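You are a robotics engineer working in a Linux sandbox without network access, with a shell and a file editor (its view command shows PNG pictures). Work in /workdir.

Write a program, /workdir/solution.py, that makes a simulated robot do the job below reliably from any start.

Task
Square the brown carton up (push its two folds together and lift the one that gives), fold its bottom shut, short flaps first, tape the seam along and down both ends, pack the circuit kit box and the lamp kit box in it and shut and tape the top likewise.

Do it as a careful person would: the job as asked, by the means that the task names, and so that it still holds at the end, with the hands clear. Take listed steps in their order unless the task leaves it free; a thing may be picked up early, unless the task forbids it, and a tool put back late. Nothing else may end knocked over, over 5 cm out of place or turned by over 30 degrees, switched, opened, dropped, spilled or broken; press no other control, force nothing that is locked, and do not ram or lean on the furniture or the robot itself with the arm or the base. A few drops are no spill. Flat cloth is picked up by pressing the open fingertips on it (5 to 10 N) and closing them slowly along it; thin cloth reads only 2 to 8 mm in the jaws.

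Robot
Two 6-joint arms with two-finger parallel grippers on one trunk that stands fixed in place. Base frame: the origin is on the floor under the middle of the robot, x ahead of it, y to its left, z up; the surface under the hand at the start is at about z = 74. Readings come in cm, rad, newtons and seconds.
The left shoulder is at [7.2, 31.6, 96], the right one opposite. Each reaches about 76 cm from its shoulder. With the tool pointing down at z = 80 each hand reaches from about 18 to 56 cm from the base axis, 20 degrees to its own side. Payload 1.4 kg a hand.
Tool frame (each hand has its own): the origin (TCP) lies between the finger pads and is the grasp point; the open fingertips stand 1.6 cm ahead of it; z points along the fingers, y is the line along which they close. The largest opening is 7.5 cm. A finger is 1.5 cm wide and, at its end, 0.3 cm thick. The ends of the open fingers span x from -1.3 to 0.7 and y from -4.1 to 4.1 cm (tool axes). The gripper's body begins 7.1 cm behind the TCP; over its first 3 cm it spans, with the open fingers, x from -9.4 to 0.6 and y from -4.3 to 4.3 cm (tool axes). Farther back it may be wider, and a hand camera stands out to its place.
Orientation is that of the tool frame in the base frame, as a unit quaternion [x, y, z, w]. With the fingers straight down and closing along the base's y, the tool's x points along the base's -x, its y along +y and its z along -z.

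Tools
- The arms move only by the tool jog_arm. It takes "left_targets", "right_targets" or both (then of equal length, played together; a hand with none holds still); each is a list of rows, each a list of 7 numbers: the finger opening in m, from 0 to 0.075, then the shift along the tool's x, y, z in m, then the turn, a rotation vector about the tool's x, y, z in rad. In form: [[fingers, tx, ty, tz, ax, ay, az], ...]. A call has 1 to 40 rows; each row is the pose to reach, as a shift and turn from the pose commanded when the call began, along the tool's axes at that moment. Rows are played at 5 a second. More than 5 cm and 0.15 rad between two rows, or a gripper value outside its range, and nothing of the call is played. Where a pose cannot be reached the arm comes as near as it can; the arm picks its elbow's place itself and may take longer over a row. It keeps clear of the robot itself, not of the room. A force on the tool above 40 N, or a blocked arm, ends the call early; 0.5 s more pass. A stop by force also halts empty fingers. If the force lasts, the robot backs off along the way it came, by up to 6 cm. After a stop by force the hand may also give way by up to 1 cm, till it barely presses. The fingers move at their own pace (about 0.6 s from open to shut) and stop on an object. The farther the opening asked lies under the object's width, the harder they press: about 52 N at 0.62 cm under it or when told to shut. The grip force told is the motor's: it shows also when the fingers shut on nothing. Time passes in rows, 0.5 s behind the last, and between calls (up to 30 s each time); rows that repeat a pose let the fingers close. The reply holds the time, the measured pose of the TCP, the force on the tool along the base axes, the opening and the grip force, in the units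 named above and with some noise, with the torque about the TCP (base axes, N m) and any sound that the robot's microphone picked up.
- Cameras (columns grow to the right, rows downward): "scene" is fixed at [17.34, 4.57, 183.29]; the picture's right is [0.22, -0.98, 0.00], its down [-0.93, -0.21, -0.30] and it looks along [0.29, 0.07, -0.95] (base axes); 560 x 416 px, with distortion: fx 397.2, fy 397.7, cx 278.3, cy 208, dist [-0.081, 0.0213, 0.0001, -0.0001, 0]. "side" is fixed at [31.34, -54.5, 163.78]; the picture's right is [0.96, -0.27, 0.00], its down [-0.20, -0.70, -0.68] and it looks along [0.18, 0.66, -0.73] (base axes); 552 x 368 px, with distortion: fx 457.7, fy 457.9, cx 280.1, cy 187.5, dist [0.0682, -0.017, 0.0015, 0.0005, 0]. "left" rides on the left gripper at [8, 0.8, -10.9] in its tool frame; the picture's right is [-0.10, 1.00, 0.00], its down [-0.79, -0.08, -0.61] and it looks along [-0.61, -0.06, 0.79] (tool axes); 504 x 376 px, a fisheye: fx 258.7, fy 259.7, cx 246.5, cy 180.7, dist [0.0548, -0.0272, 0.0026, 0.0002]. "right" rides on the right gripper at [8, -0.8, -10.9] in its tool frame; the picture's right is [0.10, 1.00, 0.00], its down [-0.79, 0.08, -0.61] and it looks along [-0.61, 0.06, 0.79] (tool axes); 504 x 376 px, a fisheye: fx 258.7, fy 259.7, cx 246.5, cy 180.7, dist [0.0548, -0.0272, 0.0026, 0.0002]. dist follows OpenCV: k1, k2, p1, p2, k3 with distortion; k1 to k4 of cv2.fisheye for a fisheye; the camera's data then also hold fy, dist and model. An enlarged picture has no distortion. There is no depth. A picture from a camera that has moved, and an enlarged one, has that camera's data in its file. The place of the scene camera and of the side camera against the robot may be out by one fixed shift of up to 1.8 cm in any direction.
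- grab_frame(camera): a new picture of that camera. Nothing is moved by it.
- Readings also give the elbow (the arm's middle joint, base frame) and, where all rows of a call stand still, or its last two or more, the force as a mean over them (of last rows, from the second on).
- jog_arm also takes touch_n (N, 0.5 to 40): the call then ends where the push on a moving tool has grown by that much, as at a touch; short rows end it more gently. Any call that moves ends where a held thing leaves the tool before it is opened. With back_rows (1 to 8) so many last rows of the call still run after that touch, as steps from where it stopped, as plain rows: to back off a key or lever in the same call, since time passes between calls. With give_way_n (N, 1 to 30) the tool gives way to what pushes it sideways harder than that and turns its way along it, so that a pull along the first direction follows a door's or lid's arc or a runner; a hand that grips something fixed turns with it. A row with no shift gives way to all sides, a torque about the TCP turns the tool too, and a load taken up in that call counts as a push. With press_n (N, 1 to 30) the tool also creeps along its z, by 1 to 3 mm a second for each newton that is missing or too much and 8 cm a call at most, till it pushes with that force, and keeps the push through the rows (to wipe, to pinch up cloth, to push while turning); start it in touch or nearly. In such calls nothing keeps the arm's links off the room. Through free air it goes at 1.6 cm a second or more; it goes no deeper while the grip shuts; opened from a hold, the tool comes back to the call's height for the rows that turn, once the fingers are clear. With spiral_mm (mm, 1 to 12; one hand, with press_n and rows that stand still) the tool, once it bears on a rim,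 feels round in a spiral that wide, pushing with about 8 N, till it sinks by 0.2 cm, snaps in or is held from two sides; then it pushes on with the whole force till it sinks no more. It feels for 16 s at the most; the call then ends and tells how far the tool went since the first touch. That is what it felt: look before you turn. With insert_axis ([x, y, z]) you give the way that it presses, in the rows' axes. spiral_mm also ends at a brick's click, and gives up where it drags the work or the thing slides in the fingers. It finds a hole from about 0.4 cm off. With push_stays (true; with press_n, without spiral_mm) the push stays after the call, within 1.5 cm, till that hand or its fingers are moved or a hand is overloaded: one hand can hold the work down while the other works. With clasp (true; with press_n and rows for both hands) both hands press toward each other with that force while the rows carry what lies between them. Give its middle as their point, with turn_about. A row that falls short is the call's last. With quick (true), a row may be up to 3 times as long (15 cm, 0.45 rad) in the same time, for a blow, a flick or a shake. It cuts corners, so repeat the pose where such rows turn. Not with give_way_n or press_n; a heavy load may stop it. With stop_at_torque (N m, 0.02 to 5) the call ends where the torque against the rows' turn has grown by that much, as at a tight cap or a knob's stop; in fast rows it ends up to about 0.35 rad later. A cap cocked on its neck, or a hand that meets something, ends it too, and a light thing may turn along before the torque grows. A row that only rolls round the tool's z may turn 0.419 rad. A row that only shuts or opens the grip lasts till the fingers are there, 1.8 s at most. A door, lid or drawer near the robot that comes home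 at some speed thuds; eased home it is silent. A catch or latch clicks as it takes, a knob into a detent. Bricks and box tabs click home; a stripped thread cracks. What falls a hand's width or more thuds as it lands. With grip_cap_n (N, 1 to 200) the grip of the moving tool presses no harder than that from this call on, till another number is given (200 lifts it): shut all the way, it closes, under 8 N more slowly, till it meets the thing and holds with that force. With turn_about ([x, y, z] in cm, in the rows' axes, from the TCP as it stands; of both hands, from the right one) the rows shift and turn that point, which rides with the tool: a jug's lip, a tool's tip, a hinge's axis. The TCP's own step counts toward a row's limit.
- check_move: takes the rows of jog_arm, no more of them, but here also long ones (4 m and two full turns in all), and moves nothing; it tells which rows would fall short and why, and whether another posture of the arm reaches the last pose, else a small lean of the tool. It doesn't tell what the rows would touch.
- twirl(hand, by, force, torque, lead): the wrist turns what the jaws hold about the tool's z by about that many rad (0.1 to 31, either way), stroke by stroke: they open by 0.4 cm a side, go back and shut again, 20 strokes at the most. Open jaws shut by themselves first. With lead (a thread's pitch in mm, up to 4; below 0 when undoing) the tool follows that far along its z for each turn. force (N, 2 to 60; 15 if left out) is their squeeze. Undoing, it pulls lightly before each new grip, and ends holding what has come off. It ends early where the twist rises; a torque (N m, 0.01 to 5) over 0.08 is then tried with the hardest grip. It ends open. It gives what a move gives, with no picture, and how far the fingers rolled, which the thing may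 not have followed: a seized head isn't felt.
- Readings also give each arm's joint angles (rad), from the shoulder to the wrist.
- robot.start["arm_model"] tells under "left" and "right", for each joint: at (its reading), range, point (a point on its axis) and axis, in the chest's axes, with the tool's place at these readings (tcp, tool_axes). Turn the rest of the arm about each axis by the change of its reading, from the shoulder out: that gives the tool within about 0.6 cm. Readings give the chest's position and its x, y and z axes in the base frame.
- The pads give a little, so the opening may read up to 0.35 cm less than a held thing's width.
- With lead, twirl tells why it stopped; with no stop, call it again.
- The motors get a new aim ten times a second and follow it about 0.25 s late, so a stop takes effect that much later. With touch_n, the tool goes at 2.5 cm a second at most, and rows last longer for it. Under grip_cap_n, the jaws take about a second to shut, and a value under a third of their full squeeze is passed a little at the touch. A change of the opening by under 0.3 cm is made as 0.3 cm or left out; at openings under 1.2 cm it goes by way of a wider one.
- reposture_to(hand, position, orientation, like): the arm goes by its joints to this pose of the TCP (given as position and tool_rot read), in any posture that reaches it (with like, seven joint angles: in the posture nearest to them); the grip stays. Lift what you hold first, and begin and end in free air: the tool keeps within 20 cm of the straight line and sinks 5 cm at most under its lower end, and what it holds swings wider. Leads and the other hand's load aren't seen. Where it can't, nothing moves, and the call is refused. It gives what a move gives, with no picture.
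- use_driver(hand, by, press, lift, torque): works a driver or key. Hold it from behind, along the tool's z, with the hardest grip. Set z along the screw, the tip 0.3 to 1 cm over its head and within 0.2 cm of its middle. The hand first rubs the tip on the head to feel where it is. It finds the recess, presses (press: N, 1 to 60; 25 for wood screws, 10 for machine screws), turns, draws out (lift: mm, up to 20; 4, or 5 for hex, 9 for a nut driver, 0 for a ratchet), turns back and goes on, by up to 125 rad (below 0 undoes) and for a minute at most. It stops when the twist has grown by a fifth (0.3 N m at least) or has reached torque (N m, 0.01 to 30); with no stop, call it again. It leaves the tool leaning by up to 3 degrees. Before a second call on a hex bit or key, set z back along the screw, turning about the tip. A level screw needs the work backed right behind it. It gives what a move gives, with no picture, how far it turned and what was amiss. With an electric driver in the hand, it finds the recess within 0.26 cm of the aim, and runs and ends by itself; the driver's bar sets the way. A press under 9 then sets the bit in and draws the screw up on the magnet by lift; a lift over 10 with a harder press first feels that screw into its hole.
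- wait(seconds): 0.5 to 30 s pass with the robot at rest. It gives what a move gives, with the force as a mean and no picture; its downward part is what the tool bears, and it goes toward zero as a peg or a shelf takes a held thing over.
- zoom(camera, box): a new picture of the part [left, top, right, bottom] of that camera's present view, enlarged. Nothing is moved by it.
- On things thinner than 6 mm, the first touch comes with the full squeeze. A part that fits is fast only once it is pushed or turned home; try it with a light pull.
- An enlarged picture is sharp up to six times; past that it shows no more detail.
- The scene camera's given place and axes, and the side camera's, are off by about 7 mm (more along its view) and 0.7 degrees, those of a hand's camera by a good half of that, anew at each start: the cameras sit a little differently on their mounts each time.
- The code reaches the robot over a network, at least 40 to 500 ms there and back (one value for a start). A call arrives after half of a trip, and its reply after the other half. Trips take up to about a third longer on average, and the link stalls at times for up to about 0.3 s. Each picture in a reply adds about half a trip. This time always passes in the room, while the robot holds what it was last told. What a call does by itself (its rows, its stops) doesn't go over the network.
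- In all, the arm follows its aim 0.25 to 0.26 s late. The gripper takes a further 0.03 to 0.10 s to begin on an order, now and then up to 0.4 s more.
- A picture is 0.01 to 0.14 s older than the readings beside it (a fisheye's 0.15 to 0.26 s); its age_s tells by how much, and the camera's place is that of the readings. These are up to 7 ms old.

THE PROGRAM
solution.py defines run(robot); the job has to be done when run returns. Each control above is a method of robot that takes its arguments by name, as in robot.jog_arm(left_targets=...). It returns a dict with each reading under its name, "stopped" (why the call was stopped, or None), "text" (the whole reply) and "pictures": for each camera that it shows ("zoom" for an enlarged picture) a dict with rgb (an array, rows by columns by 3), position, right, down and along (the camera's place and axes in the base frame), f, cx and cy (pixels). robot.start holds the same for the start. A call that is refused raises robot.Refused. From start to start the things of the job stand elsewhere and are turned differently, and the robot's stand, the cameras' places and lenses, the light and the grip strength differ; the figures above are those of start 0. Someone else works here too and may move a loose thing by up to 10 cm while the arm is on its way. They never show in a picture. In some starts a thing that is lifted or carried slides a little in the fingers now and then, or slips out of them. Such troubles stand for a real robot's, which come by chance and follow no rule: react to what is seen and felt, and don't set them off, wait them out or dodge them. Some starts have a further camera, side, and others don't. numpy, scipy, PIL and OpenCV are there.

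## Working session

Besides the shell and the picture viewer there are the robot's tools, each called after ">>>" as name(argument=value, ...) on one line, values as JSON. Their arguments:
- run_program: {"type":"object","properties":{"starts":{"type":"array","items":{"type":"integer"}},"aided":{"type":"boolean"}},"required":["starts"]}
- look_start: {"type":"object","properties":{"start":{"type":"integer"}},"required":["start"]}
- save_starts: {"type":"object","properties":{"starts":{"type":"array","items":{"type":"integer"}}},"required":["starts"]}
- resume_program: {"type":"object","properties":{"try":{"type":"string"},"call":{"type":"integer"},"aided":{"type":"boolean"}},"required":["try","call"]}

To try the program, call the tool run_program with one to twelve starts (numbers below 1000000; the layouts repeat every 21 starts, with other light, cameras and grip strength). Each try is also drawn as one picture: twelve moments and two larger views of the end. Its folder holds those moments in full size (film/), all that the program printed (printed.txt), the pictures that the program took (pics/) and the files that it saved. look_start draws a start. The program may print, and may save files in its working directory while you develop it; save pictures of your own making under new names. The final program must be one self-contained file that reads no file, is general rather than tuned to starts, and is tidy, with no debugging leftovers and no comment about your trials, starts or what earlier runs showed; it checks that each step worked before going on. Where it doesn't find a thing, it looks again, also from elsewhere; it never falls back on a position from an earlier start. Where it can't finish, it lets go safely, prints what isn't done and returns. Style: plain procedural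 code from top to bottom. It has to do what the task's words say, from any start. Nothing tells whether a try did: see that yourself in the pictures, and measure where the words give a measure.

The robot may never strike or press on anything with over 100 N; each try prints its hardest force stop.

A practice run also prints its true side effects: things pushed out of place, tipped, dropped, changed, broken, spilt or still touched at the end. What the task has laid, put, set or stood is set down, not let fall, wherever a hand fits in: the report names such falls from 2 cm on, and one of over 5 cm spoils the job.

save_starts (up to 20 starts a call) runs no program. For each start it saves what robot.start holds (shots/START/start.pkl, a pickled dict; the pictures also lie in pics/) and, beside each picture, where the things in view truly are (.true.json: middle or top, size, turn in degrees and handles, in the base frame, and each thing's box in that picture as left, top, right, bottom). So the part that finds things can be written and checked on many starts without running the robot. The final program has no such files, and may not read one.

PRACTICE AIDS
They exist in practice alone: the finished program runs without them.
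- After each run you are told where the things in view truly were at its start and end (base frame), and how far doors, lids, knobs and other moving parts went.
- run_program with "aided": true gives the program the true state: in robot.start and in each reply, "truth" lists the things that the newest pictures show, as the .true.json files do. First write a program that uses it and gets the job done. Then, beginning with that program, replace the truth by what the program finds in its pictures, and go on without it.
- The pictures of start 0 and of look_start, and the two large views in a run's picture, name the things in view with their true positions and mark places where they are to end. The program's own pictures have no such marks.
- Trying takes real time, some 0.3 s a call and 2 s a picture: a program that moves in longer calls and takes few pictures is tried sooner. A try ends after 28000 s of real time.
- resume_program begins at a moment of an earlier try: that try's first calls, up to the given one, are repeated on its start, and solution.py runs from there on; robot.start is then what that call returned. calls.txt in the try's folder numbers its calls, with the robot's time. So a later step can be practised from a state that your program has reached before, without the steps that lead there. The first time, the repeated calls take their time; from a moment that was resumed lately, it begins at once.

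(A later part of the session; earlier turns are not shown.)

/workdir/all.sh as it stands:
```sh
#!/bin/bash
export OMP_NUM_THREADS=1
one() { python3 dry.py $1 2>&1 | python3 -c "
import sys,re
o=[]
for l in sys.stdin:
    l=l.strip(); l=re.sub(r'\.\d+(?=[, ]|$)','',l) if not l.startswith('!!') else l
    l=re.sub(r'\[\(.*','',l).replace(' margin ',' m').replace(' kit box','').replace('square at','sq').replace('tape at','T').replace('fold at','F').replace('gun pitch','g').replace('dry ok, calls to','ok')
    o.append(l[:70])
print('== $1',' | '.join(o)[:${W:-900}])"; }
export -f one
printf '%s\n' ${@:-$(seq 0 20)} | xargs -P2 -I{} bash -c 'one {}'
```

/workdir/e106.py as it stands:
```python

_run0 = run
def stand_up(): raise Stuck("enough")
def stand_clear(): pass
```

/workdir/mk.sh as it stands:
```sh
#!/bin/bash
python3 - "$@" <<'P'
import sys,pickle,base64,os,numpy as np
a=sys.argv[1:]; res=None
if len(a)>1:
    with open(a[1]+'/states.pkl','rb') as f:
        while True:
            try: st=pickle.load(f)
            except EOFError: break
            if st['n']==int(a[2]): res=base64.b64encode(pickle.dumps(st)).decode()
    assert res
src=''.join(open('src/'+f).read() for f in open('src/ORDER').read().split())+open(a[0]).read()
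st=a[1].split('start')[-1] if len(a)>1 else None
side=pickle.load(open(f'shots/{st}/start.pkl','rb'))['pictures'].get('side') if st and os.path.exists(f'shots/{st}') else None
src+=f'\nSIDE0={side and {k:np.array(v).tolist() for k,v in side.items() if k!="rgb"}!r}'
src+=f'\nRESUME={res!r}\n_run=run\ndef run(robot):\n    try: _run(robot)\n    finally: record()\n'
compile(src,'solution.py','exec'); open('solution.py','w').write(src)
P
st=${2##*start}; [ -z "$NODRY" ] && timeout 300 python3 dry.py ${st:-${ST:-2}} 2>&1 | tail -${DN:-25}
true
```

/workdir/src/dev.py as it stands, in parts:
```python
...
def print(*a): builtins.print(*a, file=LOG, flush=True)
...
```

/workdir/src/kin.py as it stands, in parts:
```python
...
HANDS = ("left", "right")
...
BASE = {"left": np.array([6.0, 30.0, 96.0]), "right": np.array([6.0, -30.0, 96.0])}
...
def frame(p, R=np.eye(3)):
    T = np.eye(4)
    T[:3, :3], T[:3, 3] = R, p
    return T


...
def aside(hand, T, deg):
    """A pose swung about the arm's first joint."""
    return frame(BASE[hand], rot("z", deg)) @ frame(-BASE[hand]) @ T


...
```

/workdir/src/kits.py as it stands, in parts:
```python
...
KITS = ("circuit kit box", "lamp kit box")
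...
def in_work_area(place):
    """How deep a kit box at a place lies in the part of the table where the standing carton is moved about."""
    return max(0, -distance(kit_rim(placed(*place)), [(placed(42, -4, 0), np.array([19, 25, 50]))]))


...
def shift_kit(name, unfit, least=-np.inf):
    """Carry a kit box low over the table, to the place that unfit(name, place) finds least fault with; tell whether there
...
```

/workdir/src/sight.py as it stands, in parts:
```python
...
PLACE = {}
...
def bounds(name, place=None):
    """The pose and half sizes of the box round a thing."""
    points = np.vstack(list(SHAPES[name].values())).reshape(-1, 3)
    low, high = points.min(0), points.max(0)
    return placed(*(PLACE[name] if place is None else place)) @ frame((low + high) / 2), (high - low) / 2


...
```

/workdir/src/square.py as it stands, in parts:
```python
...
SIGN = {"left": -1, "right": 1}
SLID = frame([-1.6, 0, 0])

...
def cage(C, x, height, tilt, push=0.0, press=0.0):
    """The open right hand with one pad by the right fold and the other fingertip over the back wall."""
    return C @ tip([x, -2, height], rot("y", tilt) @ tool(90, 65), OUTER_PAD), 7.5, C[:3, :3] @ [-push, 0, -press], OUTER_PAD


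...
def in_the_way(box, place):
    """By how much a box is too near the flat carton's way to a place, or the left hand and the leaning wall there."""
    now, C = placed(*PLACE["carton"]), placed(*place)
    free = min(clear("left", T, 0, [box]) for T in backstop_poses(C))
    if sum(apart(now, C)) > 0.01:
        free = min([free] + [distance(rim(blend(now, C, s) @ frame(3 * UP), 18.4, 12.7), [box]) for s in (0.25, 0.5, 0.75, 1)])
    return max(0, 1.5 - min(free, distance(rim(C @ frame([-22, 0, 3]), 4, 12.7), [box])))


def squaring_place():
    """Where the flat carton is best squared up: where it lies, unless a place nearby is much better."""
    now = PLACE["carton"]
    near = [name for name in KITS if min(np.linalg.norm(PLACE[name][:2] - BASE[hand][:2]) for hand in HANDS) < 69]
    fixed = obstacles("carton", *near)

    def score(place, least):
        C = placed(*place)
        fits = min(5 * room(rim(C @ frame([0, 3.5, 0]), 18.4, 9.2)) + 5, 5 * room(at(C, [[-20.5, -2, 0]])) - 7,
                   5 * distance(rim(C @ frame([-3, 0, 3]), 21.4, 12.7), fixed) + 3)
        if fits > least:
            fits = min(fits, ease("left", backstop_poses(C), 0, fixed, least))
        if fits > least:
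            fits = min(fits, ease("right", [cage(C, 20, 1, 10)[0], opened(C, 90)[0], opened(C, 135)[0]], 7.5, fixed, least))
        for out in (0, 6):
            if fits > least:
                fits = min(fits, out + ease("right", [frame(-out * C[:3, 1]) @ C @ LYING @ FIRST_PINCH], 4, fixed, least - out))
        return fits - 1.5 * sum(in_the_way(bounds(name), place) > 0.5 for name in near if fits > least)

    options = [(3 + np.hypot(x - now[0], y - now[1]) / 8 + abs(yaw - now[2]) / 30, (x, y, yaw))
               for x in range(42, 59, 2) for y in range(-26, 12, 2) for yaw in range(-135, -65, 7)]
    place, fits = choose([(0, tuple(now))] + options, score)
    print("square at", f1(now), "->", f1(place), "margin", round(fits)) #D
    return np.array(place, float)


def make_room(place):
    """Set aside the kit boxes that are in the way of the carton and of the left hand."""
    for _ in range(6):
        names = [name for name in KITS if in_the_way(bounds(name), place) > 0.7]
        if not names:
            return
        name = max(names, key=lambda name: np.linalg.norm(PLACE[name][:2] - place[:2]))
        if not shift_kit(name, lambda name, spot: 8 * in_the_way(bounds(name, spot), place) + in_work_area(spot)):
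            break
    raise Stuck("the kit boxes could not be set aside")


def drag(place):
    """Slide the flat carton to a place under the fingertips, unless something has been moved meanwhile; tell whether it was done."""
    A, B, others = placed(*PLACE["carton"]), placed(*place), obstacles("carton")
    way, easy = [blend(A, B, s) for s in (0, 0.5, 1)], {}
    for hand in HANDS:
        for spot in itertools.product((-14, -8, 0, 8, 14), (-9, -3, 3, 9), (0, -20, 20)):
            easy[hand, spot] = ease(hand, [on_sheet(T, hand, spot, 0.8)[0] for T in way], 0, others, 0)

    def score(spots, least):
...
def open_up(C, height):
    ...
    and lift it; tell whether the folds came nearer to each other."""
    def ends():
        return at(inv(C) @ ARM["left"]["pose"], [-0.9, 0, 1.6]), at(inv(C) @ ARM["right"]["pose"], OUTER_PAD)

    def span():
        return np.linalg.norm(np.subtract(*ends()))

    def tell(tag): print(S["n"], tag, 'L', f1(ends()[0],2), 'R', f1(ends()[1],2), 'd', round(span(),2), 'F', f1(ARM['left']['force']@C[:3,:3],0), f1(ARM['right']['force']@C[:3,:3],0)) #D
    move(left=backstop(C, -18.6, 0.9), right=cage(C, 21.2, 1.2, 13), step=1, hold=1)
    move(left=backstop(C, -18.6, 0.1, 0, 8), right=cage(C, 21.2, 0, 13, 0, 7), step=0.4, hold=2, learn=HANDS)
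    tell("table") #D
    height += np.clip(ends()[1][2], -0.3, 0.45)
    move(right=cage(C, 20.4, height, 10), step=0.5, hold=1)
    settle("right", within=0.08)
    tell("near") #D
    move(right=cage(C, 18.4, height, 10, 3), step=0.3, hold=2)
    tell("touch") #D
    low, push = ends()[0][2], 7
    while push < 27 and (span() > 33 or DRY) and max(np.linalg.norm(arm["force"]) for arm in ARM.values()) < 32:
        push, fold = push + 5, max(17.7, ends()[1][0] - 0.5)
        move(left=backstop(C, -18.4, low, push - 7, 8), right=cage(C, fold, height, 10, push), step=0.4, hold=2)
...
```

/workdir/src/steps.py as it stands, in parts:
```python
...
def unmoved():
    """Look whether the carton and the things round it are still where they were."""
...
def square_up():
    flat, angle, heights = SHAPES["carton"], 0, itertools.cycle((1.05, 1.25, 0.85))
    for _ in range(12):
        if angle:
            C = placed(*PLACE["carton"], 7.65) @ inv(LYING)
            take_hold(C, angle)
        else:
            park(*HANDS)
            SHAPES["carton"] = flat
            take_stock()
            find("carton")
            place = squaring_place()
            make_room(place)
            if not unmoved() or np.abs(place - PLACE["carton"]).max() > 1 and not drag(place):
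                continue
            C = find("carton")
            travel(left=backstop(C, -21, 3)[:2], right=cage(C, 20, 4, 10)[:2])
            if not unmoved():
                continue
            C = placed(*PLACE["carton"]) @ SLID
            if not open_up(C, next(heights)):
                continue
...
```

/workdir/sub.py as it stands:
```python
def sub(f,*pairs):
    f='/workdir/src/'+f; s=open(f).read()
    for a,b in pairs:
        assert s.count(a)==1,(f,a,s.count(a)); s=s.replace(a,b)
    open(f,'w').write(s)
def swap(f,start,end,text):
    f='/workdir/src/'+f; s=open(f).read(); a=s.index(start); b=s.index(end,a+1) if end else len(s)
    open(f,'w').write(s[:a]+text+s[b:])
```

```bash
cd /workdir && NODRY=1 ./mk.sh none.py && W=700 ./all.sh 2>&1 > /tmp/all.txt; python3 - <<'E'
import re
for l in sorted(open('/tmp/all.txt'),key=lambda l:int(l.split()[1])):
    p=l.strip().split(' | ')
    print(' | '.join([p[0]]+[re.sub(r' skew 0| left| circuit| lamp','',x) for x in p[1:] if re.match(r'shift|T |g |!!|Stop|no shift|Trace',x)]+[p[-1][:12]])[:330])
E
NODRY=1 ./mk.sh e106.py
```

```text
== 0 sq 45,1,-85 -> 48,4,-72 m12 | T 44,-9,-176,72 m9 | g 63 m10 | shift 64,25,-12 -> 57,24,-6 m17 h 2 p 55 | T 44,-12,-172,54 m8 | g 60 m8 | ok 278
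== 1 sq 53,-16,-59 -> 56,-14,-72 m10 | shift 51,13,169 -> 39,33,185 m13 h 10 p 85 | T 42,-10,-176,54 m12 | g 54 m12 | T 43,-10,-168,54 m9 | g 57 m7 | ok 276
== 2 sq 46,-2,-104 -> 44,-4,-114 m12 | T 42,-10,-176,54 m12 | g 54 m12 | T 43,-10,-168,54 m9 | g 57 m7 | ok 267
== 3 sq 47,2,-90 -> 47,2,-90 m9 | shift 50,35,173 -> 51,42,169 m17 h 2 p 85 | shift 49,28,2 -> 48,54,4 m13 h 10 p 85 | T 42,-10,-176,54 m12 | g 54 m12 | T 43,-10,-168,54 m9 | g 57 m7 | ok 278
== 4 sq 47,-7,-116 -> 46,-8,-114 m10 | shift 52,20,-151 -> 39,30,-230 m17 h 2 p 85 | T 42,-10,-176,54 m12 | g 54 m12 | T 43,-10,-168,54 m9 | g 57 m7 | ok 275
== 5 sq 47,-7,-100 -> 46,-6,-100 m10 | shift 50,19,28 -> 42,30,25 m17 h 2 p 85 | T 42,-10,-176,54 m12 | g 54 m12 | shift 59,35,144 -> 57,36,136 m18 h 2 p 55 | T 43,-10,-168,54 m9 | g 57 m7 | ok 285
== 6 sq 52,7,-90 -> 48,2,-86 m10 | shift 57,31,-2 -> 51,60,8 m13 h 10 p 70 | T 44,-9,-176,66 m8 | g 63 m10 | shift 51,60,8 -> 48,60,10 m18 h 2 p 70 | T 44,-9,-172,72 m7 | g 75 m5 | ok 286
== 7 sq 52,-3,-90 -> 52,-3,-90 m10 | shift 60,20,-3 -> 66,27,-2 m16 h 2 p 35 | T 45,-15,-184,54 m10 | g 54 m11 | shift 66,27,-2 -> 57,27,-3 m17 h 2 p 55 | T 45,-15,-176,54 m9 | g 60 m8 | ok 279
== 8 sq 54,12,-24 -> 46,6,-79 m8 | shift 43,34,-5 -> 36,48,56 m4 h 10 p 85 | T 40,-5,-172,60 m9 | g 66 m6 | T 41,-7,-164,54 m8 | g 57 m7 | ok 282
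== 9 sq 42,-8,-90 -> 42,8,-100 m12 | shift 42,35,-128 -> 36,45,-128 m17 h 2 p 85 | shift right 49,18,165 -> 66,-6,251 m14 h 5 p 35 skew 20 | !! [49] right m-7.9 clear 10.4 [ 55.  75.  14.  67. -17.  65.] | !! [50] right m-7.0 clear 10.6 [ 55.  74.  14.  67. -17.  65.] | !! [53] right m13.1 clear -0.1 [-41.  -0. 102.  75.   3. -4
== 10 sq 50,-4,-82 -> 50,-4,-82 m10 | shift 64,23,174 -> 63,27,177 m17 h 2 p 55 | T 45,-15,-184,60 m11 | g 54 m11 | shift 63,27,177 -> 57,27,176 m17 h 2 p 55 | T 45,-15,-176,54 m9 | g 60 m8 | ok 278
== 11 sq 53,0,-87 -> 46,6,-72 m10 | shift 38,38,106 -> 30,48,86 m17 h 2 p 85 | T 40,-8,-172,54 m12 | g 54 m12 | T 43,-10,-168,54 m9 | g 57 m7 | ok 280
== 12 sq 48,2,-106 -> 46,2,-100 m9 | shift 46,26,0 -> 63,39,9 m14 h 5 p 35 | T 40,-8,-172,54 m12 | g 54 m12 | shift 63,39,9 -> 57,39,10 m17 h 2 p 55 | T 43,-10,-168,54 m9 | g 57 m7 | ok 285
== 13 sq 47,-3,-90 -> 47,-3,-90 m10 | shift 49,23,2 -> 39,42,70 m13 h 10 p 85 | T 42,-10,-176,54 m12 | g 54 m12 | T 43,-10,-168,54 m9 | g 57 m7 | ok 270
== 14 sq 49,-23,-114 -> 52,-20,-107 m10 | shift 65,0,-42 -> 69,24,44 m3 h 10 p 45 | T 43,-16,-184,72 m11 | g 66 m8 | shift 69,24,44 -> 45,-9,5 m14 h 2 p 35 | shift 78,13,-180 -> 51,-3,-166 m15 h 2 p 35 | T 45,-12,-176,72 m9 | g 75 m5 | ok 305
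== 15 sq 48,1,-94 -> 48,1,-94 m9 | shift 54,28,2 -> 60,39,34 m16 h 2 p 70 | T 44,-12,-180,54 m9 | g 57 m11 | shift 60,39,34 -> 57,39,35 m18 h 2 p 55 | T 45,-12,-176,72 m9 | g 75 m5 | ok 279
== 16 sq 44,-23,-117 -> 52,-22,-107 m9 | shift right 67,-8,-42 -> 69,-27,52 m8 h 5 p 35 skew 20 | shift right 69,-27,52 -> 69,-27,52 m10 h 2 p 35 | shift right 69,-27,52 -> 69,-27,52 m10 h 2 p 35 | shift right 69,-27,52 -> 69,-27,52 m10 h 2 p 35 | shift right 69,-27,52 -> 69,-27,52 m10 h 2 p 35 | shift right 69,-27,52 -> 69,-27,
== 17 sq 48,-9,-110 -> 48,-9,-110 m8 | shift 51,17,-10 -> 45,30,-50 m17 h 2 p 85 | T 45,-15,-184,60 m11 | g 54 m11 | shift 61,29,146 -> 57,30,155 m18 h 2 p 55 | T 45,-15,-176,54 m9 | g 60 m8 | ok 278
== 18 sq 43,11,-123 -> 42,0,-114 m8 | T 37,-3,-164,54 m12 | g 57 m12 | T 40,-5,-160,54 m7 | g 57 m7 | ok 270
== 19 sq 49,-8,-91 -> 48,-6,-86 m10 | shift 52,17,-11 -> 60,36,-18 m13 h 10 p 70 | T 42,-10,-176,54 m12 | g 54 m12 | shift 60,36,-18 -> 57,36,-18 m18 h 2 p 55 | T 43,-10,-168,54 m9 | g 57 m7 | ok 285
== 20 sq 50,1,-98 -> 48,2,-86 m10 | shift 59,29,12 -> 60,33,3 m18 h 2 p 70 | T 44,-9,-176,72 m9 | g 63 m10 | shift 60,33,3 -> 57,33,3 m18 h 2 p 70 | T 44,-12,-172,54 m9 | g 60 m8 | ok 287
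```

```bash
cd /workdir && python3 - <<'E'
from sub import *
sub('square.py',('SLID = frame([-1.6, 0, 0])','SLID = frame([-1.4, 0, 0])'),('[-22, 0, 3]','[-21.5, 0, 3]'),('cage(C, 21.2, 1.2, 13)','cage(C, 21, 1.2, 13)'),('cage(C, 21.2, 0, 13','cage(C, 21, 0, 13'),('cage(C, 20.4, height','cage(C, 20.2, height'),
('''def squaring_place():
    """Where the flat carton is best squared up: where it lies, unless a place nearby is much better."""
    now = PLACE["carton"]
    near = [name for name in KITS if min(np.linalg.norm(PLACE[name][:2] - BASE[hand][:2]) for hand in HANDS) < 69]
''','''def squaring_place(tries):
    """Where the flat carton is best squared up: where it lies, unless a place nearby is much better. Kit boxes count as
    fixed if they are far away or have had their tries at being set aside."""
    now = PLACE["carton"]
    near = [name for name in KITS if tries[name] < 3 and min(np.linalg.norm(PLACE[name][:2] - BASE[hand][:2]) for hand in HANDS) < 69]
'''),
('''        return fits - 1.5 * sum(in_the_way(bounds(name), place) > 0.5 for name in near if fits > least)''',
'''        return fits - sum(1.5 + 3 * tries[name] if name in near else 20 for name in KITS if fits > least and in_the_way(bounds(name), place) > 0.6)'''))
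swap('square.py','def make_room','def drag','''def make_room(place, tries):
    """Set aside the kit boxes that are in the way of the carton and of the left hand; tell whether the way is free."""
    for name in sorted(KITS, key=lambda name: -np.linalg.norm(PLACE[name][:2] - place[:2])):
        if in_the_way(bounds(name), place) > 0.7:
            tries[name] += 1
            shift_kit(name, lambda name, spot: 8 * in_the_way(bounds(name, spot), place) + in_work_area(spot))
    return all(in_the_way(bounds(name), place) <= 0.7 for name in KITS)


''')
sub('steps.py',('''itertools.cycle((1.05, 1.25, 0.85))
    for _ in range(12):''','''itertools.cycle((1.05, 1.25, 0.85))
    tries = dict.fromkeys(KITS, 0)
    for _ in range(16):'''),('''            place = squaring_place()
            make_room(place)
            if not unmoved() or np''','''            place = squaring_place(tries)
            if not make_room(place, tries) or not unmoved():
                continue
            if np'''))
E
cat > dry_sum.sh <<'E'
#!/bin/bash
W=1500 ./all.sh $@ > /tmp/all.txt 2>&1; python3 - <<'P'
import re,os
for l in sorted(open('/tmp/all.txt'),key=lambda l:int(l.split()[1])):
    p=l.strip().split(' | ')
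    print(' | '.join([p[0]]+[re.sub(r' skew 0| left| circuit| lamp','',x) for x in p[1:] if re.match(os.environ.get('R','sq|shift|!!|Stop|no shift|Trace'),x)]+[p[-1][:12]])[:int(os.environ.get('C',500))])
P
E
chmod +x dry_sum.sh; NODRY=1 ./mk.sh none.py; ./dry_sum.sh 8 9 14 16 19 12
```

```text
== 8 sq 54,12,-24 -> 46,6,-79 m8 | shift 43,34,-5 -> 36,48,56 m4 h 10 p 85 | ok 282
== 9 sq 42,-8,-90 -> 42,8,-100 m12 | shift 42,35,-128 -> 36,45,-128 m17 h 2 p 85 | shift right 49,18,165 -> 66,-6,251 m14 h 5 p 35 skew 20 | !! [49] right m-7.0 clear 10.4 [ 55.  75.  14.  67. -17.  65.] | !! [50] right m-6.1 clear 10.6 [ 55.  74.  14.  67. -17.  65.] | !! [53] right m13.1 clear -0.1 [-41.  -0. 102.  75.   3. -41.] | !! [55] right m37.3 clear 0.2 [ 72.  37. 119. -51. -34. -66.] | shift right 66,-6,251 -> 51,-21,216 m15 h 2 p 35 | ok 300
== 12 sq 48,2,-106 -> 46,2,-100 m9 | shift 46,26,0 -> 63,39,9 m14 h 5 p 35 | shift 63,39,9 -> 57,39,10 m17 h 2 p 55 | ok 285
== 14 sq 49,-23,-114 -> 52,-20,-107 m10 | shift 65,0,-42 -> 66,12,-66 m2 h 2 p 45 | shift 66,12,-66 -> 51,-6,-88 m17 h 2 p 45 | shift 78,13,-180 -> 51,-3,-166 m15 h 2 p 35 | ok 305
== 16 sq 44,-23,-117 -> 52,-22,-107 m9 | shift right 67,-8,-42 -> 69,-27,52 m8 h 5 p 35 skew 20 | sq 44,-23,-117 -> 48,-18,-114 m10 | !! [48] right m-4.4 clear 17.4 [-11.  40.  44.  92.  45. -85.] | !! [49] right m-2.4 clear 16.1 [-11.  40.  40.  90.  45. -85.] | shift 73,2,123 -> 54,-12,138 m15 h 2 p 35 skew 20 | shift right 69,-27,52 -> 57,-33,21 m15 h 2 p 35 | ok 311
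== 19 sq 49,-8,-91 -> 48,-6,-86 m10 | shift 52,17,-11 -> 60,36,-18 m13 h 10 p 70 | shift 60,36,-18 -> 57,36,-18 m18 h 2 p 55 | ok 285
```

```bash
cd /workdir && NODRY=1 ./mk.sh e106.py
```

```text
(no output)
```

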